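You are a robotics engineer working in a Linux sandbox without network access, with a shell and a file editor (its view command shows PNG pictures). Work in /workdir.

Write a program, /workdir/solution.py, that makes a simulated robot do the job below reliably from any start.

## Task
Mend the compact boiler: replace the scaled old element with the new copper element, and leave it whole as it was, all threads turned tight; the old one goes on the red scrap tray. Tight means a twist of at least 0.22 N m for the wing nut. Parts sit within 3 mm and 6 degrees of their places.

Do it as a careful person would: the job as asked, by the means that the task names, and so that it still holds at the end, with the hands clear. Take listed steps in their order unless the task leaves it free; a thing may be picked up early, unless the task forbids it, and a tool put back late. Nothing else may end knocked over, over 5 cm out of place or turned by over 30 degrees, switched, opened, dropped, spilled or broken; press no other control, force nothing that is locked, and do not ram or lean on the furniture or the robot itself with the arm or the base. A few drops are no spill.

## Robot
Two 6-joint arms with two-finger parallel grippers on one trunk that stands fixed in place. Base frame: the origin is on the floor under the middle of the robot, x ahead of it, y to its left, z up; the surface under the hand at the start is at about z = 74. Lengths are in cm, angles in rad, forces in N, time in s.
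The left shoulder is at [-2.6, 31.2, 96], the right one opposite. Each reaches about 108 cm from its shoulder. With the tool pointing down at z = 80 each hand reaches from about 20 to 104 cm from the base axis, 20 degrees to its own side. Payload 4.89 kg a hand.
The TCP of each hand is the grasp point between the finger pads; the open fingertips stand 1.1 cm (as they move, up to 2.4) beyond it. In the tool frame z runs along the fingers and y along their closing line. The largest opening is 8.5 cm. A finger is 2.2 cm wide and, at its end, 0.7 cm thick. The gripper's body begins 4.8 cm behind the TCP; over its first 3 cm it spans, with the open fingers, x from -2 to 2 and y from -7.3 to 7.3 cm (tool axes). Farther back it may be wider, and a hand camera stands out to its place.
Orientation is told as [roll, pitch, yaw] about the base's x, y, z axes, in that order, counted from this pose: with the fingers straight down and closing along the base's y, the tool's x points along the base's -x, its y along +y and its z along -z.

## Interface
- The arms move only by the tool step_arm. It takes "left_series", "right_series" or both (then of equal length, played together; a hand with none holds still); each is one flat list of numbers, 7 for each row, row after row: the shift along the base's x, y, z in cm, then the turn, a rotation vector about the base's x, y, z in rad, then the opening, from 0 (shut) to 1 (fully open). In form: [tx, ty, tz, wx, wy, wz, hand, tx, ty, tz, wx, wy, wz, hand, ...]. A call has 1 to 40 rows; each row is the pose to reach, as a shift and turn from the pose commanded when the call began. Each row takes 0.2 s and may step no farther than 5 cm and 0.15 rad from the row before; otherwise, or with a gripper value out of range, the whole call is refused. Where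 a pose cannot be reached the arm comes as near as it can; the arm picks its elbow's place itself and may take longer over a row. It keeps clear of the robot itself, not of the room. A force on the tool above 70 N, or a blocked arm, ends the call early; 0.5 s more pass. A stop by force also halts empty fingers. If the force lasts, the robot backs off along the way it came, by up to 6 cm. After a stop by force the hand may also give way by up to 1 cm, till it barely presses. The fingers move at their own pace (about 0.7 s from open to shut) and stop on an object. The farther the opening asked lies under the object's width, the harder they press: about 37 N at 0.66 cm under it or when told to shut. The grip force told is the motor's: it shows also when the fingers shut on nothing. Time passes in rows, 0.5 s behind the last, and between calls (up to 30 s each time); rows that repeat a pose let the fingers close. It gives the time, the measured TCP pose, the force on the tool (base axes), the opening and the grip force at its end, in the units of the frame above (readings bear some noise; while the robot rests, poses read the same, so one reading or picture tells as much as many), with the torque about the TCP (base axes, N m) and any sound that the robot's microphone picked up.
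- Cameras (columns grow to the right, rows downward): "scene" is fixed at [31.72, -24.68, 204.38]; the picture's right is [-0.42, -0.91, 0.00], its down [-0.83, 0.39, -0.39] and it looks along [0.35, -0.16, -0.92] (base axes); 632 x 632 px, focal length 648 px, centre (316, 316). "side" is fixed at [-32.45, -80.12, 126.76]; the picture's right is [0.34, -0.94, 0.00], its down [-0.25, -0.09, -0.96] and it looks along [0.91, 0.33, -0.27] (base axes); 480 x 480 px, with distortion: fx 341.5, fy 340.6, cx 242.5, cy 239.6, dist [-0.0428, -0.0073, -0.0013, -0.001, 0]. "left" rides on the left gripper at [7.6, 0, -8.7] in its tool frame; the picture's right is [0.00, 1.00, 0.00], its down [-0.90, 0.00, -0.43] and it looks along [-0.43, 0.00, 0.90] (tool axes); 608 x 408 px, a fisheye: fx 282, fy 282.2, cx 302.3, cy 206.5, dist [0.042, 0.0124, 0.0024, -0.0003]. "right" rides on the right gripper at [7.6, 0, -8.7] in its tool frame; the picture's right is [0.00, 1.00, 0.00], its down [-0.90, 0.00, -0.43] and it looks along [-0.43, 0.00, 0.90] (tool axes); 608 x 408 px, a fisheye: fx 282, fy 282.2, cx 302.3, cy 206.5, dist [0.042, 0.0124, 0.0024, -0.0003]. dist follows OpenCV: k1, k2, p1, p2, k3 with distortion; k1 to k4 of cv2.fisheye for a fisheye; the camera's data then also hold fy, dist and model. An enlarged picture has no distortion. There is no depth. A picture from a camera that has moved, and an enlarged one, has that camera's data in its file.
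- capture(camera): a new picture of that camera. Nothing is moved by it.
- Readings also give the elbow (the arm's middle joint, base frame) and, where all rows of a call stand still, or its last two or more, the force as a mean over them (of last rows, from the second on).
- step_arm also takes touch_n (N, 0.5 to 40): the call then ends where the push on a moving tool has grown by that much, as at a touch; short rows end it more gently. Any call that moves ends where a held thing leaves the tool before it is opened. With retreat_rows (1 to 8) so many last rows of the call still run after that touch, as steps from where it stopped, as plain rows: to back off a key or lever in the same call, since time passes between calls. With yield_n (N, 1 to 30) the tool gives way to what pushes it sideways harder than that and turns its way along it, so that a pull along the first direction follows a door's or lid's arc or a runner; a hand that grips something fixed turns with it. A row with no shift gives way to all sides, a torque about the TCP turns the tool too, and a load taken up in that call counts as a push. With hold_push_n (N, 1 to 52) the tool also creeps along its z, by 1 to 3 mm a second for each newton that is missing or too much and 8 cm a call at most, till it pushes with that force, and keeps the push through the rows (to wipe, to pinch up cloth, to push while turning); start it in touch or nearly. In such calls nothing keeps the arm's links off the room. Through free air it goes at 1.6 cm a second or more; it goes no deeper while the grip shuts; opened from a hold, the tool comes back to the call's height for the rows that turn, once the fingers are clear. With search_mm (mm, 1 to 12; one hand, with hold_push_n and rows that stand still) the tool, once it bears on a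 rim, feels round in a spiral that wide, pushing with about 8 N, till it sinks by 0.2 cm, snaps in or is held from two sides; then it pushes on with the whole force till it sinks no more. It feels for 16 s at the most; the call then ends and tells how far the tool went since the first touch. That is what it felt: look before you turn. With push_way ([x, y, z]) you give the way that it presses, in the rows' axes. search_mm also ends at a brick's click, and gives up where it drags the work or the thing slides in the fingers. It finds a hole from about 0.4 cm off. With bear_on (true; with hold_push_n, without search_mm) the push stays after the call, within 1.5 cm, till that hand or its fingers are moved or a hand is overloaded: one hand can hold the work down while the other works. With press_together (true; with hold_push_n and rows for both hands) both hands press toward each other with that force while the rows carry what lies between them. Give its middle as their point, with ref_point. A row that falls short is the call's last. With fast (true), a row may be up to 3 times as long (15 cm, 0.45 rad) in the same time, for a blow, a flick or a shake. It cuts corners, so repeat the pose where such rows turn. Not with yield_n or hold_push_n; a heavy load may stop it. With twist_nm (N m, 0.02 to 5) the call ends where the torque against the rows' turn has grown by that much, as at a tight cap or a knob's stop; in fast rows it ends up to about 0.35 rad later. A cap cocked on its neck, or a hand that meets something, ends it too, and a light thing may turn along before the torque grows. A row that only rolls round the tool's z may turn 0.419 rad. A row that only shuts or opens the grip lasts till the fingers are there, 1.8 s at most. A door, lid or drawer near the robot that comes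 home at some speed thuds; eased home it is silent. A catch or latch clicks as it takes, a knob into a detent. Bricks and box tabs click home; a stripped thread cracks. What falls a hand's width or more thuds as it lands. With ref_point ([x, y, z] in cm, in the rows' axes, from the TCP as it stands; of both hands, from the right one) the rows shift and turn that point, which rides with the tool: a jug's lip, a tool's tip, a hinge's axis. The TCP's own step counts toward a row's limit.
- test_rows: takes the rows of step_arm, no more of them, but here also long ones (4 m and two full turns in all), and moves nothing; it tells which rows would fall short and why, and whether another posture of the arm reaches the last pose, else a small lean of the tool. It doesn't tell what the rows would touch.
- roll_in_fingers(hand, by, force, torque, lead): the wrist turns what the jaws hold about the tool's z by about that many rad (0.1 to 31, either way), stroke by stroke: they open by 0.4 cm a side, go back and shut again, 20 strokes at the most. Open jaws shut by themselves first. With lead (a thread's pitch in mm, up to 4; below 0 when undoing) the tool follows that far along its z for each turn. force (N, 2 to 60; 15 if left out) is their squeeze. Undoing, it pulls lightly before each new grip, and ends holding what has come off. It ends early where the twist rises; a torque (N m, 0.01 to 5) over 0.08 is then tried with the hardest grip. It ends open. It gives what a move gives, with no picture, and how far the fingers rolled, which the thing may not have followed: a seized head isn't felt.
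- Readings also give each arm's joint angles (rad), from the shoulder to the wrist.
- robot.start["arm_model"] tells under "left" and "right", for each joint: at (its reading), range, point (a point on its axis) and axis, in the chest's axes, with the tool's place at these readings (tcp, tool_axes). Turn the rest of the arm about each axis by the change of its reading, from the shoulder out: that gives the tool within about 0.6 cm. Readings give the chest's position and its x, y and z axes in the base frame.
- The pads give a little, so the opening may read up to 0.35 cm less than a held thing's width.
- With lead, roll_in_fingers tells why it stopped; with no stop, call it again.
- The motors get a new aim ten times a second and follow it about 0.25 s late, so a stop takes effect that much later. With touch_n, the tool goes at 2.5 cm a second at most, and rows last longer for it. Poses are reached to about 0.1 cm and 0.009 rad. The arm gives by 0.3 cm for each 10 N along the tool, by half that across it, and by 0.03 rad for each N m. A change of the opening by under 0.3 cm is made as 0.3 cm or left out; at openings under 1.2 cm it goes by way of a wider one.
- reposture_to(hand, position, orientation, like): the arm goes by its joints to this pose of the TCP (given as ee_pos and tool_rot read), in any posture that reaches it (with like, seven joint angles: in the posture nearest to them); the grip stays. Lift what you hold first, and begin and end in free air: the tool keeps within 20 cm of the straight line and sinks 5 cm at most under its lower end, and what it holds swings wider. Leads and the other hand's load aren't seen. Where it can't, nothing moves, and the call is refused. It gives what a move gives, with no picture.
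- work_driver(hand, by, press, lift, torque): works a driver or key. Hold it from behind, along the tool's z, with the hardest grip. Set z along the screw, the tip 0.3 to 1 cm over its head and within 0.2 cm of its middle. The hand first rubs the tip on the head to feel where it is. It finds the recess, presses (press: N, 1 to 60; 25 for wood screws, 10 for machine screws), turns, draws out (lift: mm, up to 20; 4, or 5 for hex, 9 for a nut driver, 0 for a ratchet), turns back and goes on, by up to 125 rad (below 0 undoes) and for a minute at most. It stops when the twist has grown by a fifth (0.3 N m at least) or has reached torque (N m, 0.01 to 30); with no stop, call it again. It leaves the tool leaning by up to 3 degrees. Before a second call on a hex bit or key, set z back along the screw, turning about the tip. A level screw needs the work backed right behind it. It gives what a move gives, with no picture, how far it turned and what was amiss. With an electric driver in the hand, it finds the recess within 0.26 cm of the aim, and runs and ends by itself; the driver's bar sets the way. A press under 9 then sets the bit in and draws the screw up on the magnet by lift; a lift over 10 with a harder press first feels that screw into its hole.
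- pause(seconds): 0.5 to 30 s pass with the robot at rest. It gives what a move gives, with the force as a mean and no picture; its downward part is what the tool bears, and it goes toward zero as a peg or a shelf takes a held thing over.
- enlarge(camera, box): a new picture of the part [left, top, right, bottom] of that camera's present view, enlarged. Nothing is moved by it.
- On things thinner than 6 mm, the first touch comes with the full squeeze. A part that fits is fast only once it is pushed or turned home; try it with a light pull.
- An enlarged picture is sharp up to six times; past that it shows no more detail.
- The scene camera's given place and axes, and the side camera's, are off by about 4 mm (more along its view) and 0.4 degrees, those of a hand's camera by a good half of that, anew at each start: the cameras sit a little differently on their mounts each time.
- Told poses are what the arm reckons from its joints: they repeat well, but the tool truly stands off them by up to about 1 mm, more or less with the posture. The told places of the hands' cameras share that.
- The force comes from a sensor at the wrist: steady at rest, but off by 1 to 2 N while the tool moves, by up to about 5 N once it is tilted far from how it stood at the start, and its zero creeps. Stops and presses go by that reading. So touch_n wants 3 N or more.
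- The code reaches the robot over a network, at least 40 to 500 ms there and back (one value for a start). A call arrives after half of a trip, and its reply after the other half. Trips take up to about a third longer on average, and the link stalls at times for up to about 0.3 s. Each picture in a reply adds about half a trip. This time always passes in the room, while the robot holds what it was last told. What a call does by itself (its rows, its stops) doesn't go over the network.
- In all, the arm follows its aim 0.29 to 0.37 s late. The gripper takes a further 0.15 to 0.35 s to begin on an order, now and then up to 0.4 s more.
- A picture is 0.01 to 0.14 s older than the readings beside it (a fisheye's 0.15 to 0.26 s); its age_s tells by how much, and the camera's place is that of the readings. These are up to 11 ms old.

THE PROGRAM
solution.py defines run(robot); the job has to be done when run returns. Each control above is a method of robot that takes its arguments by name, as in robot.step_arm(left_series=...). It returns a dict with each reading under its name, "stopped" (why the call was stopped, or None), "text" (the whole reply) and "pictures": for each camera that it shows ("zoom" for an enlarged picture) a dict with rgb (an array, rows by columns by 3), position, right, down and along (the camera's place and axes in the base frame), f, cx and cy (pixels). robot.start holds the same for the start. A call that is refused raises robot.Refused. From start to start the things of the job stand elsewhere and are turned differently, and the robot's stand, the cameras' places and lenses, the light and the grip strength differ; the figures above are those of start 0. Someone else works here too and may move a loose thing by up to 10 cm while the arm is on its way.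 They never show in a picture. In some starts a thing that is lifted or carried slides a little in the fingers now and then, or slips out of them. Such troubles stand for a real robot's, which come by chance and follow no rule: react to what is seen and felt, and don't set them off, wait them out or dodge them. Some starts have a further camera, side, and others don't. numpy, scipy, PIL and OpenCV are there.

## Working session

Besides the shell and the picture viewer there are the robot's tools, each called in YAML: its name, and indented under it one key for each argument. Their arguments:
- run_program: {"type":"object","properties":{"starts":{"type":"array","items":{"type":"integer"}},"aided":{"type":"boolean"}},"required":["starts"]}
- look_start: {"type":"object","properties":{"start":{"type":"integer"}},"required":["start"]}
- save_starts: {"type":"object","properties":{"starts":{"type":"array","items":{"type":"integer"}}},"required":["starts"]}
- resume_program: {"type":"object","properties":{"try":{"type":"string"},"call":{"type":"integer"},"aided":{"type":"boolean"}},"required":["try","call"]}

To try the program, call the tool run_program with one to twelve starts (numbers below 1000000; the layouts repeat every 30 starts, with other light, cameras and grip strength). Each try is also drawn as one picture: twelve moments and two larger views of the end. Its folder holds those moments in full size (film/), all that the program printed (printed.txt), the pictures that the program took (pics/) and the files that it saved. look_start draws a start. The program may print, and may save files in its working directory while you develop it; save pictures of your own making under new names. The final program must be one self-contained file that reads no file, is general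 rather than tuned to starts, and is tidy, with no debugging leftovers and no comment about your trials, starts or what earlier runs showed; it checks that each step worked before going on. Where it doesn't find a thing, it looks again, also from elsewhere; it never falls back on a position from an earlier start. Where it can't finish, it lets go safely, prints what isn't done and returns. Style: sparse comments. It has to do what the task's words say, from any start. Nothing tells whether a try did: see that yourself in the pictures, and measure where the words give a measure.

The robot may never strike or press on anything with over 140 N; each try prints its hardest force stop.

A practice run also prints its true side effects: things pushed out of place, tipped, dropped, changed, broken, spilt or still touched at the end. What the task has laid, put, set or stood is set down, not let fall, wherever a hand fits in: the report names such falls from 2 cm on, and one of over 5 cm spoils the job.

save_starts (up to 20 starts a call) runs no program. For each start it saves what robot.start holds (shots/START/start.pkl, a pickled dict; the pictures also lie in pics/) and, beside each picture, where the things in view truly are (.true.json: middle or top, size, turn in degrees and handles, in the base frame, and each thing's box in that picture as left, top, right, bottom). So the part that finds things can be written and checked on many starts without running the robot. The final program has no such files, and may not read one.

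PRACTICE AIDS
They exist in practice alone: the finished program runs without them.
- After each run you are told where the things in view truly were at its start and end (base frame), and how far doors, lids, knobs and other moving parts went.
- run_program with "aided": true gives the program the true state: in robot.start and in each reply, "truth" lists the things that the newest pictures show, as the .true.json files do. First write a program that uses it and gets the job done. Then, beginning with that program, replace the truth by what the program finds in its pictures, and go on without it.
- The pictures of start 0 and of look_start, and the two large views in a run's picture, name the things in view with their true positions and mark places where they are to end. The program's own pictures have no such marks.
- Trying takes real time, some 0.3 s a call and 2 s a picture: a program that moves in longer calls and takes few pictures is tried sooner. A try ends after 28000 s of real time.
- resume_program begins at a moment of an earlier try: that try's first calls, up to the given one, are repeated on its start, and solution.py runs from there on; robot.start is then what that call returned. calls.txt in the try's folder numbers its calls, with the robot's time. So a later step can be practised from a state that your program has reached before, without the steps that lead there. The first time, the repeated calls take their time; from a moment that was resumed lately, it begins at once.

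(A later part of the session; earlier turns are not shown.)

run_program:
  starts: [90,91,95,96,97,98,99,100,101,102]
  aided: true

```text
start 90: the program ran to its end; ended at 84 s after 33 calls; force stops 0; side effects: none; picture: runs/021_start90/film.png
truly, at the start (base frame, cm): new copper element middle [73.3, -59.2, 81.2], turned -171.0 degrees; service cover middle [80.9, -31.1, 93.6], turned -125.0 degrees; red scrap tray top [95.9, -9.3, 75.6], turned -125.0 degrees
truly, at the end (base frame, cm): oval gasket middle [80.9, -31.1, 90.0], turned -125.0 degrees; new copper element middle [73.3, -59.2, 81.2], turned -171.0 degrees; clamp frame middle [80.9, -31.1, 91.5], turned -125.0 degrees; wing nut middle [85.3, -24.7, 92.2], turned -125.0 degrees; wing nut middle [76.5, -37.5, 92.2], turned -125.0 degrees; stem thermostat middle [80.9, -31.1, 90.2], turned -125.0 degrees; service cover middle [115.1, -2.7, 78.9], turned 57.0 degrees; scaled old element middle [80.9, -31.1, 87.1], turned -125.0 degrees; red scrap tray top [95.9, -9.3, 75.6], turned -125.0 degrees; compact boiler middle [81.7, -31.6, 83.9], turned -125.0 degrees; scrap tray middle [95.9, -9.3, 76.7], turned -125.0 degrees; repair board middle [79.9, -30.4, 79.7], turned -125.0 degrees
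[19 43.3] Trying again: the cover slipped out of the fingers.
0.7 * thing.least]
                                        ~~~~~~~~~^^^^^^^^^^^^^^^^^^^^^^^^^^^^^^^
  File "solution.py", line 1207, in sift
    for T in search(shape, [thing.standing(R) for R in attitudes], places, step, views, count, count / 4)]
             ~~~~~~^^^^^^^^^^^^^^^^^^^^^^^^^^^^^^^^^^^^^^^^^^^^^^^^^^^^^^^^^^^^^^^^^^^^^^^^^^^^^^^^^^^^^^
  File "solution.py", line 576, in search
    scores[members] += rate(stance)
                       ~~~~^^^^^^^^
  File "solution.py", line 546, in rate
    index = shape.sketch((frame[:3, 3] - middle - stance[:3, 3]) @ stance[:3, :3])
  File "solution.py", line 225, in sketch
    self.sketches[side] = index[np.searchsorted(length, (np.arange(count) + 0.5) / count * length[-1])]
                                                                                           ~~~~~~^^^^
IndexError: index -1 is out of bounds for axis 0 with size 0

start 91: the program ran to its end; ended at 576 s after 100 calls; force stops 0; side effects: sh cover on the floor; picture: runs/021_start91/film.png
truly, at the start (base frame, cm): new copper element middle [96.5, -5.8, 81.2], turned 107.0 degrees; service cover middle [87.7, 20.6, 93.6], turned -87.0 degrees; red scrap tray top [86.3, 47.1, 75.6], turned -87.0 degrees
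truly, at the end (base frame, cm): oval gasket middle [87.7, 20.6, 90.0], turned -87.0 degrees; new copper element middle [96.5, -5.8, 81.2], turned 107.0 degrees; clamp frame middle [87.7, 20.6, 91.5], turned -87.0 degrees; wing nut middle [87.3, 28.4, 92.2], turned -87.0 degrees; wing nut middle [88.1, 12.8, 92.2], turned -87.0 degrees; stem thermostat middle [87.7, 20.6, 90.2], turned -87.0 degrees; service cover middle [31.3, 58.2, 4.2], turned -32.0 degrees; scaled old element middle [87.7, 20.6, 87.1], turned -87.0 degrees; red scrap tray top [86.3, 47.1, 75.6], turned -87.0 degrees; blue t-shirt middle [101.6, -33.5, 78.4], its own corners (two of the hem, then the upper outer ends) [[92.3, -34.8, 74.3], [102.6, -31.5, 74.2], [94.3, -46.8, 75.2], [94.4, -27.9, 74.1]], the middle of its top edge [112.8, -36.1, 74.4], 12% lying open; folded blue t-shirt middle [94.5, -69.4, 76.9], turned -86.0 degrees; folded blue t-shirt middle [95.0, -68.9, 74.9], turned -88.0 degrees; compact boiler leaflet middle [131.5, -20.3, 87.3], turned -89.0 degrees
[19 40.9] Trying again: the cover slipped out of the fingers.
[100 575.9] Trying again: the cover was not found.
dev limit

start 95: the program ran to its end; ended at 1358 s after 289 calls; force stops 0; side effects: none; picture: runs/021_start95/film.png
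truly, at the start (base frame, cm): new copper element middle [94.1, -12.6, 81.2], turned 104.0 degrees; service cover middle [84.9, 17.5, 93.6], turned -92.0 degrees; red scrap tray top [86.0, 44.0, 75.6], turned -92.0 degrees
truly, at the end (base frame, cm): new copper element middle [94.1, -12.6, 81.2], turned 104.0 degrees; clamp frame middle [76.5, -0.4, 75.9], turned -170.0 degrees; wing nut middle [76.5, 23.1, 91.2], turned -2.0 degrees; stem thermostat middle [73.4, -15.1, 80.6], turned -93.0 degrees; service cover middle [70.0, 42.0, 79.4], turned -92.0 degrees; scaled old element middle [85.0, 17.4, 87.1], turned -92.0 degrees; red scrap tray top [86.0, 43.9, 75.6], turned -92.0 degrees; blue t-shirt middle [93.7, -37.7, 78.4], its own corners (two of the hem, then the upper outer ends) [[84.3, -38.1, 74.3], [94.9, -35.8, 74.2], [85.2, -50.2, 75.2], [87.1, -31.4, 74.1]], the middle of its top edge [104.6, -41.3, 74.4], 12% lying open; compact boiler leaflet middle [120.8, -25.6, 87.3], turned -108.0 degrees; folded blue t-shirt middle [83.3, -72.8, 76.9], turned -91.0 degrees; folded blue t-shirt middle [83.8, -72.3, 74.9], turned -94.0 degrees
[19 44.2] Trying again: the cover slipped out of the fingers.
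[156 572.5] Trying again: the clamp frame slipped out of the fingers.
[180 665.3] Trying again: the clamp frame slipped out of the fingers.
[204 767.6] Trying again: the clamp frame slipped out of the fingers.
[289 1357.3] Trying again: the right wing nut was not found.
dev limit

start 96: the program ran to its end; ended at 1150 s after 249 calls; force stops 0; side effects: none; picture: runs/021_start96/film.png
truly, at the start (base frame, cm): new copper element middle [92.2, -3.1, 81.4], turned -61.0 degrees; service cover middle [81.6, 23.2, 93.6], turned -81.0 degrees; red scrap tray top [77.5, 49.4, 75.6], turned -81.0 degrees
truly, at the end (base frame, cm): new copper element middle [92.3, -3.2, 81.4], turned -64.0 degrees; clamp frame middle [66.1, 23.5, 78.1], turned -101.0 degrees; wing nut middle [72.2, 26.9, 91.2], turned 7.0 degrees; wing nut middle [62.5, 19.1, 74.7], turned 114.0 degrees; stem thermostat middle [76.6, -11.0, 80.6], turned -81.0 degrees; service cover middle [62.0, 44.4, 79.4], turned -81.0 degrees; scaled old element middle [81.6, 22.7, 87.1], turned -83.0 degrees; red scrap tray top [77.6, 49.4, 75.6], turned -81.0 degrees; blue t-shirt middle [100.9, -29.2, 78.4], its own corners (two of the hem, then the upper outer ends) [[91.8, -31.4, 74.3], [101.7, -27.1, 74.2], [94.9, -43.2, 75.2], [93.2, -24.3, 74.1]], the middle of its top edge [112.3, -30.6, 74.4], 12% lying open; folded blue t-shirt middle [97.4, -65.6, 76.9], turned -80.0 degrees; folded blue t-shirt middle [97.9, -65.1, 74.9], turned -83.0 degrees; compact boiler leaflet middle [121.9, 0.3, 87.3], turned -69.0 degrees
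[127 433.2] Trying again: the clamp frame slipped out of the fingers.
[249 1150.1] Trying again: the clamp frame was not found.
dev limit

start 97: the program ran to its end; ended at 91 s after 33 calls; force stops 0; side effects: none; picture: runs/021_start97/film.png
truly, at the start (base frame, cm): new copper element middle [99.4, -6.6, 81.2], turned -134.0 degrees; service cover middle [86.6, 20.3, 93.6], turned -85.0 degrees; red scrap tray top [84.2, 46.7, 75.6], turned -85.0 degrees
truly, at the end (base frame, cm): oval gasket middle [86.6, 20.3, 90.0], turned -85.0 degrees; new copper element middle [99.4, -6.6, 81.2], turned -134.0 degrees; clamp frame middle [86.6, 20.3, 91.5], turned -85.0 degrees; wing nut middle [85.9, 28.1, 92.2], turned -85.0 degrees; wing nut middle [87.3, 12.5, 92.2], turned -85.0 degrees; stem thermostat middle [86.6, 20.3, 90.2], turned -85.0 degrees; service cover middle [84.3, 45.8, 82.5], turned -34.0 degrees; scaled old element middle [86.6, 20.3, 87.1], turned -85.0 degrees; red scrap tray top [84.2, 46.8, 75.6], turned -85.0 degrees; compact boiler middle [87.5, 20.4, 83.9], turned -85.0 degrees; scrap tray middle [84.2, 46.8, 76.7], turned -85.0 degrees; repair board middle [85.4, 20.2, 79.7], turned -85.0 degrees
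[19 49.6] Trying again: the cover slipped out of the fingers.
0.7 * thing.least]
                                        ~~~~~~~~~^^^^^^^^^^^^^^^^^^^^^^^^^^^^^^^
  File "solution.py", line 1207, in sift
    for T in search(shape, [thing.standing(R) for R in attitudes], places, step, views, count, count / 4)]
             ~~~~~~^^^^^^^^^^^^^^^^^^^^^^^^^^^^^^^^^^^^^^^^^^^^^^^^^^^^^^^^^^^^^^^^^^^^^^^^^^^^^^^^^^^^^^
  File "solution.py", line 576, in search
    scores[members] += rate(stance)
                       ~~~~^^^^^^^^
  File "solution.py", line 546, in rate
    index = shape.sketch((frame[:3, 3] - middle - stance[:3, 3]) @ stance[:3, :3])
  File "solution.py", line 225, in sketch
    self.sketches[side] = index[np.searchsorted(length, (np.arange(count) + 0.5) / count * length[-1])]
                                                                                           ~~~~~~^^^^
IndexError: index -1 is out of bounds for axis 0 with size 0

start 98: the program ran to its end; ended at 1613 s after 524 calls; force stops 0; side effects: none; picture: runs/021_start98/film.png
truly, at the start (base frame, cm): new copper element middle [90.1, -2.5, 81.3], turned 27.0 degrees; service cover middle [80.0, 25.2, 93.6], turned -88.0 degrees; red scrap tray top [78.9, 51.6, 75.6], turned -88.0 degrees
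truly, at the end (base frame, cm): new copper element middle [80.1, 25.1, 87.1], turned 92.0 degrees; service cover middle [80.1, 25.1, 93.6], turned -88.0 degrees; scaled old element middle [78.8, 51.8, 81.6], turned 123.0 degrees
[50 162.3] Trying again: the thermostat slipped out of the fingers.
[175 632.3] Trying again: the clamp frame slipped out of the fingers.
[212 748.4] Trying again: the fingers met something on their way to the old element.
[231 785.7] Trying again: the old element slipped out of the fingers.
[285 1030.6] Trying again: the old element has shifted against its place.
[524 1612.7] The boiler is mended.

start 99: the program ran to its end; ended at 671 s after 200 calls; force stops 0; side effects: none; picture: runs/021_start99/film.png
truly, at the start (base frame, cm): new copper element middle [79.5, -51.5, 81.2], turned 113.0 degrees; service cover middle [84.0, -22.5, 93.6], turned -121.0 degrees; red scrap tray top [97.7, 0.2, 75.6], turned -121.0 degrees
truly, at the end (base frame, cm): oval gasket middle [83.9, -22.6, 90.0], turned -121.0 degrees; new copper element middle [79.4, -51.5, 81.2], turned 113.0 degrees; clamp frame middle [72.1, -25.3, 90.9], turned -121.0 degrees; wing nut middle [79.2, -13.6, 91.2], turned -32.0 degrees; wing nut middle [77.4, -16.4, 91.2], turned -31.0 degrees; stem thermostat middle [58.2, -45.5, 80.6], turned -122.0 degrees; service cover middle [82.6, 6.5, 79.4], turned -122.0 degrees; scaled old element middle [87.2, -22.5, 92.7], turned 106.0 degrees; red scrap tray top [97.6, 0.1, 75.6], turned -121.0 degrees
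[19 39.1] Trying again: the cover slipped out of the fingers.
[165 536.1] Trying again: the old element slipped out of the fingers.
[192 641.9] Trying again: the old element does not go into its place.
[196 649.8] Trying again: no hand can move the old element.
[196 649.8] Stopped: no hand can move the old element. Not done: put the old element on the scrap tray; fit the new element; d; fit the clamp frame; screw the left wing nut on; screw the right wing nut on; tighten the left wing nut once more; fit the thermostat; fit the cover; see that the old element is still on the tray; take the hands away.

start 100: the program ran to its end; ended at 1551 s after 472 calls; force stops 0; side effects: none; picture: runs/021_start100/film.png
truly, at the start (base frame, cm): new copper element middle [69.7, -31.2, 81.2], turned 10.0 degrees; service cover middle [81.6, -6.5, 93.6], turned -105.0 degrees; red scrap tray top [88.4, 19.1, 75.6], turned -105.0 degrees
truly, at the end (base frame, cm): new copper element middle [81.5, -6.7, 87.1], turned 74.0 degrees; clamp frame middle [81.6, -6.6, 91.5], turned -105.0 degrees; wing nut middle [83.5, 0.9, 92.2], turned -20.0 degrees; wing nut middle [79.5, -14.1, 92.2], turned -18.0 degrees; stem thermostat middle [81.5, -6.6, 90.2], turned -124.0 degrees; service cover middle [81.5, -6.6, 93.6], turned -105.0 degrees; scaled old element middle [88.2, 19.0, 81.6], turned -104.0 degrees; red scrap tray top [88.4, 19.0, 75.6], turned -105.0 degrees
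[19 49.8] Trying again: the cover slipped out of the fingers.
[79 300.0] Trying again: the thermostat slipped out of the fingers.
[181 724.3] Trying again: the clamp frame slipped out of the fingers.
[220 862.0] Trying again: the fingers met something on their way to the old element.
[472 1551.1] The boiler is mended.

start 101: the program ran to its end; ended at 715 s after 138 calls; force stops 0; side effects: sh stat on the floor; picture: runs/021_start101/film.png
truly, at the start (base frame, cm): new copper element middle [90.5, -11.3, 81.2], turned -179.0 degrees; service cover middle [88.4, 15.8, 93.6], turned -99.0 degrees; red scrap tray top [92.6, 41.9, 75.6], turned -99.0 degrees
truly, at the end (base frame, cm): oval gasket middle [88.4, 15.8, 90.0], turned -99.0 degrees; new copper element middle [90.5, -11.3, 81.2], turned -179.0 degrees; clamp frame middle [88.4, 15.8, 91.5], turned -99.0 degrees; wing nut middle [89.6, 23.5, 92.2], turned -99.0 degrees; wing nut middle [87.1, 8.1, 92.2], turned -99.0 degrees; stem thermostat middle [36.0, -7.6, 2.0], turned -118.0 degrees; service cover middle [76.3, 41.9, 79.4], turned -99.0 degrees; scaled old element middle [88.4, 15.8, 87.1], turned -99.0 degrees; red scrap tray top [92.6, 41.9, 75.6], turned -99.0 degrees; scrap tray middle [92.6, 41.9, 76.7], turned -99.0 degrees; compact boiler middle [89.3, 15.6, 83.9], turned -99.0 degrees; repair board middle [87.2, 16.0, 79.7], turned -99.0 degrees
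[58 195.0] Trying again: the thermostat slipped out of the fingers.
[138 714.4] Trying again: the thermostat was not found.
dev limit

start 102: the program ran to its end; ended at 1611 s after 476 calls; force stops 0; side effects: none; picture: runs/021_start102/film.png
truly, at the start (base frame, cm): new copper element middle [94.1, -17.1, 81.2], turned 4.0 degrees; service cover middle [81.2, 11.4, 93.6], turned -87.0 degrees; red scrap tray top [79.7, 37.8, 75.6], turned -87.0 degrees
truly, at the end (base frame, cm): oval gasket middle [81.3, 11.4, 90.0], turned -87.0 degrees; new copper element middle [81.3, 11.3, 87.1], turned 93.0 degrees; clamp frame middle [81.3, 11.4, 91.5], turned -87.0 degrees; wing nut middle [80.8, 19.1, 92.2], turned -15.0 degrees; wing nut middle [81.7, 3.5, 92.2], turned -10.0 degrees; stem thermostat middle [81.2, 11.3, 90.2], turned -87.0 degrees; service cover middle [63.7, 34.5, 79.4], turned -87.0 degrees; scaled old element middle [79.8, 37.6, 81.6], turned -87.0 degrees; red scrap tray top [79.7, 37.8, 75.6], turned -87.0 degrees; scrap tray middle [79.7, 37.8, 76.7], turned -87.0 degrees
[19 48.2] Trying again: the cover slipped out of the fingers.
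[167 588.1] Trying again: the fingers met something on their way to the old element.
[244 741.0] Trying again: the left wing nut slipped out of the fingers.
[419 1244.6] Trying again: the cover slipped out of the fingers.
[428 1299.2] Trying again: the hand was stopped on its way.
[436 1351.4] Trying again: the hand was stopped on its way.
[444 1403.8] Trying again: the hand was stopped on its way.
[452 1455.8] Trying again: the hand was stopped on its way.
[460 1507.7] Trying again: the hand was stopped on its way.
[468 1560.0] Trying again: the hand was stopped on its way.
[476 1610.9] Trying again: the hand was stopped on its way.
dev limit
```

```bash
cd /workdir; ls; ls src dev; wc -l src/*; cat dev/build.sh
```

```text
dev
pics
runs
shots
solution.py
src
start0
dev:
audit.py
base0.py
build.sh
e1.py
e2.py
e3.py
e4.py
e5.py
e6.py
e7.py
e8.py
e9.py
ed.py
hooks.py
lib.py
mk.sh
mock.py
rect.py
rectz.py
resume.py
see.py
show.sh
src_013
src_018
t_case.py
t_plan.py
t_rank.py
t_scan.py
t_score.py
t_sift.py
t_survey.py
t_thresh.py
tile.py
tri.py
tune.py
x1.py
x2.py
x3.py
x4.py
x_drop.py
x_res.py

src:
a_geom.py
b_shape.py
c_parts.py
d_vision.py
e_arm.py
f_things.py
g_work.py
h_job.py
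  111 src/a_geom.py
  142 src/b_shape.py
   65 src/c_parts.py
  272 src/d_vision.py
  161 src/e_arm.py
  184 src/f_things.py
  367 src/g_work.py
  386 src/h_job.py
 1688 total
#!/bin/bash
# build.sh [final | extra.py]
cd /workdir
python - "$@" <<'P'
import sys,glob
s='\n\n\n'.join(open(f).read().strip('\n') for f in sorted(glob.glob('src/[a-z]_*.py')))+'\n'
if sys.argv[1:]!=['final']:
    s+=open('dev/hooks.py').read()
    for f in sys.argv[1:]: s+=open(f).read()
compile(s,'solution.py','exec'); open('solution.py','w').write(s); print(len(s.split('\n')),'lines')
P
```

```bash
cd /workdir; cat src/a_geom.py src/b_shape.py src/c_parts.py
```

```text
import collections
import contextlib
import functools
import itertools
import math
import re

import cv2
import numpy as np
from scipy.spatial import ConvexHull

X, Y, Z = np.eye(3)
DOWN = np.diag([-1.0, 1.0, -1.0])


class Trouble(Exception):
    """A step did not work."""


class DeadEnd(Trouble):
    """A step did not work, and trying again is unlikely to help."""


# ---------------------------------------------------------------- poses

def rot(vector):
    return cv2.Rodrigues(np.asarray(vector, float))[0]


def rotvec(R):
    axis = np.array([R[2, 1] - R[1, 2], R[0, 2] - R[2, 0], R[1, 0] - R[0, 1]]) / 2
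    sine, cosine = np.linalg.norm(axis), (np.trace(R[:3, :3]) - 1) / 2
    if cosine > -0.99:
        return axis * (math.atan2(sine, cosine) / max(sine, 1e-12))
    outer = (R[:3, :3] + R[:3, :3].T) / 2 - cosine * np.eye(3)
    way = unit(outer[np.argmax(np.diag(outer))])
    return way * math.atan2(sine, cosine) * (1 if way @ axis >= 0 else -1)


def unit(vector):
    return vector / np.maximum(np.linalg.norm(vector, axis=-1, keepdims=True), 1e-12)


def wrap(angle, period=2 * math.pi):
    return (angle + period / 2) % period - period / 2


def swings(least, most, step):
    """Values to both sides of zero, the smallest first."""
    return sorted({sign * size for size in np.arange(least, most + 0.01, step) for sign in (1, -1)}, key=abs)


def pose(position=(0, 0, 0), R=np.eye(3)):
    T = np.eye(4)
    T[:3, :3], T[:3, 3] = R, position
    return T


def flat(x, y, z=0.0, yaw=0.0):
    return pose((x, y, z), rot(Z * yaw))


def inv(T):
    return pose(-T[:3, :3].T @ T[:3, 3], T[:3, :3].T)


def apply(T, points):
    return np.asarray(points, float) @ T[:3, :3].T + T[:3, 3]


def shifted(T, shift):
    return pose(T[:3, 3] + shift, T[:3, :3])


def raised(T, height):
    return pose((*T[:2, 3], height), T[:3, :3])


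def turned(T, vector, about):
    R = rot(vector)
    return pose(about + R @ (T[:3, 3] - about), R @ T[:3, :3])


def between(A, B, share):
    R = rot(rotvec(B[:3, :3] @ A[:3, :3].T) * share) @ A[:3, :3]
    return pose(A[:3, 3] + (B[:3, 3] - A[:3, 3]) * share, R)


def gap(A, B):
    return np.linalg.norm(A[:3, 3] - B[:3, 3]), np.linalg.norm(rotvec(A[:3, :3] @ B[:3, :3].T))


def differ(A, B, distance, angle):
    return np.any(np.greater(gap(A, B), (distance, angle)))


def heading(vector):
    return math.atan2(vector[1], vector[0])


def lean(axis):
    """The level rotation vector that takes the vertical onto this axis."""
    return unit(np.cross(Z, axis)) * math.acos(np.clip(axis[2], -1, 1))


def tilt(T):
    return math.acos(np.clip(T[2, 2], -1, 1))


def yaw_of(T):
    return heading(rot(-lean(T[:3, 2])) @ T[:3, 0])
# ---------------------------------------------------------------- shapes

def ring(points, z):
    return np.c_[points, np.full(len(points), z)]


def circle(radius, x=0.0, y=0.0, count=24):
    return oval(radius, radius, 2, count) + (x, y)


def oval(a, b, power, count=40):
    angle = (np.arange(count) + 0.5) * 2 * math.pi / count
    c, s = np.cos(angle), np.sin(angle)
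    radius = (np.abs(c) ** power + np.abs(s) ** power) ** (-1 / power)
    return np.c_[a * radius * c, b * radius * s]


def plate(x0, x1, y0, y1, corner=0.0, steps=1):
    """A rectangle with cut (one step) or rounded corners."""
    points = []
    for k, (x, y) in enumerate([(x1 - corner, y1 - corner), (x0 + corner, y1 - corner),
                                (x0 + corner, y0 + corner), (x1 - corner, y0 + corner)]):
        for angle in (k + np.linspace(0, 1, steps + 1 if corner else 1)) * math.pi / 2:
            points.append((x + corner * math.cos(angle), y + corner * math.sin(angle)))
    return np.array(points)


def fourfold(quarter):
    quarter = np.array(quarter, float)
    half = np.vstack([quarter, quarter[::-1] * (-1, 1)])
    return np.vstack([half, -half])


def prism(outline, z0, z1, top=None):
    return np.vstack([ring(outline, z0), ring(outline if top is None else top, z1)])


def box(x0, x1, y0, y1, z0, z1):
    return prism(plate(x0, x1, y0, y1), z0, z1)


def rod(a, b, radius):
    a, b = np.array(a, float), np.array(b, float)
    return apply(pose(a, rot(lean(unit(b - a)))), prism(circle(radius, count=16), 0, np.linalg.norm(b - a)))


def mirrored(*solids):
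    """The solids and their copies half a turn round the vertical."""
    return [*solids, *(solid * (-1, -1, 1) for solid in solids)]


class Shape:
    """Convex solids with sample points along their edges, true to within the tolerance.

    Marks are closed lines drawn on it. Plain solids have no edges, and outlines have nothing else."""

    def __init__(self, solids, marks=(), spacing=0.5, plain=(), outlines=(), tolerance=0.035):
        self.planes, self.corners, self.sketches, self.tolerance, samples = [], [], {}, tolerance, []
        for index, points in enumerate([*outlines, *solids, *plain], -len(outlines)):
            hull = ConvexHull(points)
            if index >= 0:
                self.planes.append(np.unique(hull.equations.round(5), axis=0))
                self.corners.append(points[hull.vertices])
            if index >= len(solids):
                continue
            for face, k in itertools.product(range(len(hull.simplices)), range(3)):
                other = hull.neighbors[face, k]
                n1, n2 = hull.equations[face, :3], hull.equations[other, :3]
                if face < other and n1 @ n2 < 0.9999:
                    samples.append((*points[np.delete(hull.simplices[face], k)], n1, n2, (n1 @ n2 < 0.87, 0, 0)))
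        for line in marks:
            samples += [(a, b, Z, Z, (1, 1, 0)) for a, b in zip(line, np.roll(line, -1, axis=0))]
        samples = np.array(samples, float).reshape(-1, 5, 3)
        length = np.linalg.norm(samples[:, 1] - samples[:, 0], axis=1)
        counts = np.maximum(1, np.round(length / spacing)).astype(int)
        share = np.concatenate([[], *((np.arange(n) + 0.5) / n for n in counts)])[:, None]
        a, b, self.side1, self.side2, kind = np.repeat(samples, counts, axis=0).transpose(1, 0, 2)
        self.points, self.ways = a + (b - a) * share, unit(b - a)
        self.crease, self.drawn = kind[:, 0] > 0, kind[:, 1]
        self.weights = np.repeat(length / counts, counts) / spacing
        self.hull = np.vstack(self.corners)
        self.low, self.high = self.hull.min(axis=0), self.hull.max(axis=0)
        self.middle, self.radius = (self.low + self.high) / 2, np.linalg.norm(self.high - self.low) / 2
        probes = np.vstack([self.hull, self.points])
        self.probes = probes[np.unique(np.floor(probes / (2 * spacing)), axis=0, return_index=True)[1]]

    def hides(self, eye, points):
        hidden = np.zeros(len(points), bool)
        for planes in self.planes:
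            start = planes[:, :3] @ eye + planes[:, 3] + 0.03
            end = points @ planes[:, :3].T + planes[:, 3] + 0.03
            with np.errstate(divide='ignore', invalid='ignore'):
                crossing = start / (start - end)
            enter = np.where(start > 0, np.where(end < 0, crossing, 9), 0).max(axis=1)
            leave = np.where((start <= 0) & (end > 0), crossing, 1).min(axis=1)
            hidden |= enter < leave
        return hidden

    def edges(self, eye):
        """The samples that show as edges from this place."""
        sight = eye - self.points
        front1, front2 = (sight * self.side1).sum(1) > 0, (sight * self.side2).sum(1) > 0
        index = np.flatnonzero((front1 != front2) | (front1 & self.crease))
        return index[~self.hides(eye, self.points[index] + 0.3 * self.drawn[index, None] * Z)]

    def sketch(self, eye, count=96):
        """So many evenly spread samples of the edges that show from about this side."""
        side = tuple(np.round(6 * unit(eye - self.middle)))
        if side not in self.sketches:
            index = self.edges(eye)
            length = np.cumsum(self.weights[index])
            self.sketches[side] = index[np.searchsorted(length, (np.arange(count) + 0.5) / count * length[-1])]
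        return self.sketches[side]

    def distance(self, points, limit):
        """How near the points come, up to that limit."""
        points = points[((points > self.low - limit) & (points < self.high + limit)).all(axis=1)]
        if not len(points):
            return limit
        return min(limit, *((points @ planes[:, :3].T + planes[:, 3]).max(axis=1).min() for planes in self.planes))

    def top(self, points):
        """The height of the shape at these places."""
        best = np.full(len(points), -np.inf)
        for planes in self.planes:
            upper = planes[planes[:, 2] > 0.01]
            height = (-(points[:, :2] @ upper[:, :2].T + upper[:, 3]) / upper[:, 2]).min(axis=1)
            inside = (np.c_[points[:, :2], height] @ planes[:, :3].T + planes[:, 3]).max(axis=1) < 0.01
            best = np.where(inside, np.maximum(best, height), best)
        return best


def clearance(moving, fixed, limit=3.0):
    """The least distance between two lists of shapes with their poses."""
    for (a, A), (b, B) in itertools.product(moving, fixed):
        if np.linalg.norm(apply(A, a.middle) - apply(B, b.middle)) < a.radius + b.radius + limit:
            relative = inv(B) @ A
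            limit = min(limit, b.distance(apply(relative, a.probes), max(limit, 0.0)))
            limit = min(limit, a.distance(apply(inv(relative), b.probes), max(limit, 0.0)))
            if limit < -1:
                break
    return limit
# The boiler, the board and the table have their origin on the floor under the element, x away from the robot.
TABLE_TOP, BOARD_TOP, BOILER_TOP, NUT_SEAT = 74.0, 75.2, 90.2, 91.1
STUD, TUBE = 7.8, np.array([-10.2, -33.1, 83.6])
BOARD_SOLIDS = [box(-17.7, 15.3, -38, 38, TABLE_TOP, BOARD_TOP), prism(circle(1.2, *TUBE[:2]), BOARD_TOP, TUBE[2]),
                box(-0.7, 4.7, -32.6, -30.1, BOARD_TOP, 84.9), box(-0.7, 4.7, -22.0, -19.5, BOARD_TOP, 84.9)]
CASE = prism(plate(-13.0, 12.4, -12.4, 12.4, 3.6, 5), 75.8, 89.4, plate(-12.8, 12.2, -12.2, 12.2, 3.5, 5))
CASE_TOP = ring(plate(-12.25, 11.65, -11.6, 11.6, 3.0, 5), BOILER_TOP)
CASE_MARKS = [ring(plate(-10.62, -6.96, -8.78, -3.97), BOILER_TOP), ring(circle(0.8, -8.75, 8.0), BOILER_TOP + 0.05)]
COVER_BODY = prism(fourfold([(5.42, 8.05), (5.1, 10.17), (4.27, 10.62)]), 0, 6.6,
                   fourfold([(5.1, 7.75), (4.8, 9.93), (3.87, 10.26)]))
COVER_HANDLE = box(-1.2, 1.2, -4.35, 4.35, 6.6, 8.35)
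TRAY_SOLID = prism(plate(-9.6, 9.6, -8.7, 8.7, 1.0, 4), 0, 3.0, plate(-10, 10, -9, 9, 1.1, 4))

ROOM = Shape([], plain=[box(-23.5, 55, -125, 49, 70, TABLE_TOP), box(-150, 60, 50, 60, 0, 200),
                        prism(plate(21, 52, -68, -5), TABLE_TOP, 102, plate(30, 44, -68, -5)),
                        prism(plate(0, 25, -70, -44.5, 4), TABLE_TOP, 83, plate(4, 21, -66, -49, 4)),
                        box(-18, 20, -115, -76, TABLE_TOP, 79)])
BOARD = Shape(BOARD_SOLIDS, plain=[box(-0.7, 4.7, -32.6, -32.1, 84.9, 85.5), box(-0.7, 4.7, -20.0, -19.5, 84.9, 85.5)])
BOILER = Shape([prism(oval(4.17, 6.35, 2.6), 89.4, 90.68),
                *mirrored(prism(circle(0.89, 0, STUD), 89.4, 90.8),
                          np.vstack([prism(circle(0.39, 0, STUD), 90.8, 92.43), ring(circle(0.3, 0, STUD), 92.6)]))],
               [ring(fourfold([(5.81, 8.44), (5.48, 10.36), (4.5, 11.0)]), BOILER_TOP), *CASE_MARKS], 0.3,
               plain=[CASE, box(-12.2, -5.9, -11.5, 11.5, 89.4, BOILER_TOP), box(5.9, 11.6, -11.5, 11.5, 89.4, BOILER_TOP)])
SHUT_SOLIDS = [np.vstack([CASE, CASE_TOP]), COVER_BODY + 89.4 * Z, COVER_HANDLE + 89.4 * Z]
SHUT_BOILER = Shape(SHUT_SOLIDS[1:], CASE_MARKS, 0.4, plain=SHUT_SOLIDS[:1])
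BENCH = Shape([*SHUT_SOLIDS, *BOARD_SOLIDS, TRAY_SOLID + (0, 26.5, BOARD_TOP)], CASE_MARKS, 1.0)
TRAY = Shape([TRAY_SOLID])
TRAY_WALLS = Shape([], plain=[box(-10, 10, -9, 9, 0, 0.4),
                              *mirrored(box(9.4, 10, -9, 9, 0, 3), box(-10, 10, 8.4, 9, 0, 3))])
COVER_WALL = COVER_BODY[[0, 11, 12, 23]]
COVER = Shape([COVER_HANDLE], outlines=[COVER_BODY], tolerance=0.09,
              plain=[*mirrored(COVER_BODY[COVER_BODY[:, 1] > 0], np.vstack([COVER_WALL, COVER_WALL - 0.3 * X])),
                     prism(COVER_BODY[12:, :2], 6.3, 6.6)])
THERMOSTAT = Shape([np.vstack([prism(circle(2.0), 0, 1.76), ring(circle(1.8), 1.97)]), prism(circle(0.3), -7.9, 0)],
                   [ring(circle(0.72), 2.0)], 0.2)
WING = np.array([(x, y, z) for x in (-0.18, 0.18)
                 for y, z in [(0.55, 0.25), (1.66, 0.94), (1.79, 1.93), (1.31, 2.11), (0.55, 0.95)]])
NUT = Shape([prism(circle(0.78), 0, 1.04), *mirrored(WING)], [ring(circle(0.43), 1.04)], 0.12)
FRAME = Shape(mirrored(box(2.55, 2.8, -5.78, 5.78, 0, 1.38), box(2.0, 2.8, -5.78, 5.78, 0, 0.27),
                       box(-2.0, 2.0, 4.43, 5.78, 0, 0.27), box(-1.19, 1.19, 5.78, 7.04, 0, 0.27),
                       prism(circle(1.2, 0, STUD), 0, 0.27)), mirrored(ring(circle(0.48, 0, STUD), 0.27)), 0.3)
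ELEMENT = Shape([prism(oval(3.6, 5.8, 2.6), 0, 0.5), prism(circle(1.1), 0.3, 3.0), prism(circle(0.58), -6.9, 0),
                 *mirrored(prism(circle(0.38, 1.35, 2.95), -7.8, 0), prism(circle(0.38, 1.35, -2.95), -7.8, 0),
                           rod((1.35, -1.9, -8.82), (1.35, 1.9, -8.82), 0.38),
                           prism(circle(0.38, 0, 3.0), 0.3, 0.8), box(-0.04, 0.04, 2.69, 3.31, 0.8, 1.66))],
                [ring(oval(3.0, 5.2, 2.6), 0.6), ring(circle(0.41), 2.86)], 0.3)
SOCKET = Shape([prism(circle(1.2), BOARD_TOP - TUBE[2], 0)], [ring(circle(0.6), -0.25)], 0.2)
WRIST = Shape([prism(circle(4.2, count=12), -24, -8), box(3, 10, -2.5, 2.5, -13, -7)])
JOINT = Shape([prism(circle(6, count=8), -6, 6)], spacing=1.0)


def fingertip(opening):
    return np.interp(opening, [0, 1.5, 4.6, 7.0, 8.5], [2.4, 2.35, 2.0, 1.55, 1.1])


@functools.lru_cache
def fingers(opening):
    y, tip = opening / 2, fingertip(opening)
    knuckle = 5.2 + 0.25 * opening
    pad = box(-1.15, 1.15, y, y + 0.8, tip - 3.8, tip)
    finger = np.vstack([ring(plate(-0.7, 0.7, y + 0.7, y + 1.4), tip - 0.8),
                        ring(plate(-0.7, 0.7, y + 0.7, y + 2.0), tip - 3.8)])
    link = np.vstack([ring(plate(-1.7, 1.7, y + 0.4, y + 1.9), tip - 3.7),
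                      ring(plate(-1.1, 1.1, y + 0.4, y + 3.9), tip - 4.2), ring(plate(-2.0, 2.0, 0.6, knuckle), -7.8)])
    return Shape([*mirrored(pad, finger, link), box(-3.0, 3.0, -3.8, 3.8, -8.0, -6.0)], spacing=0.3)
```

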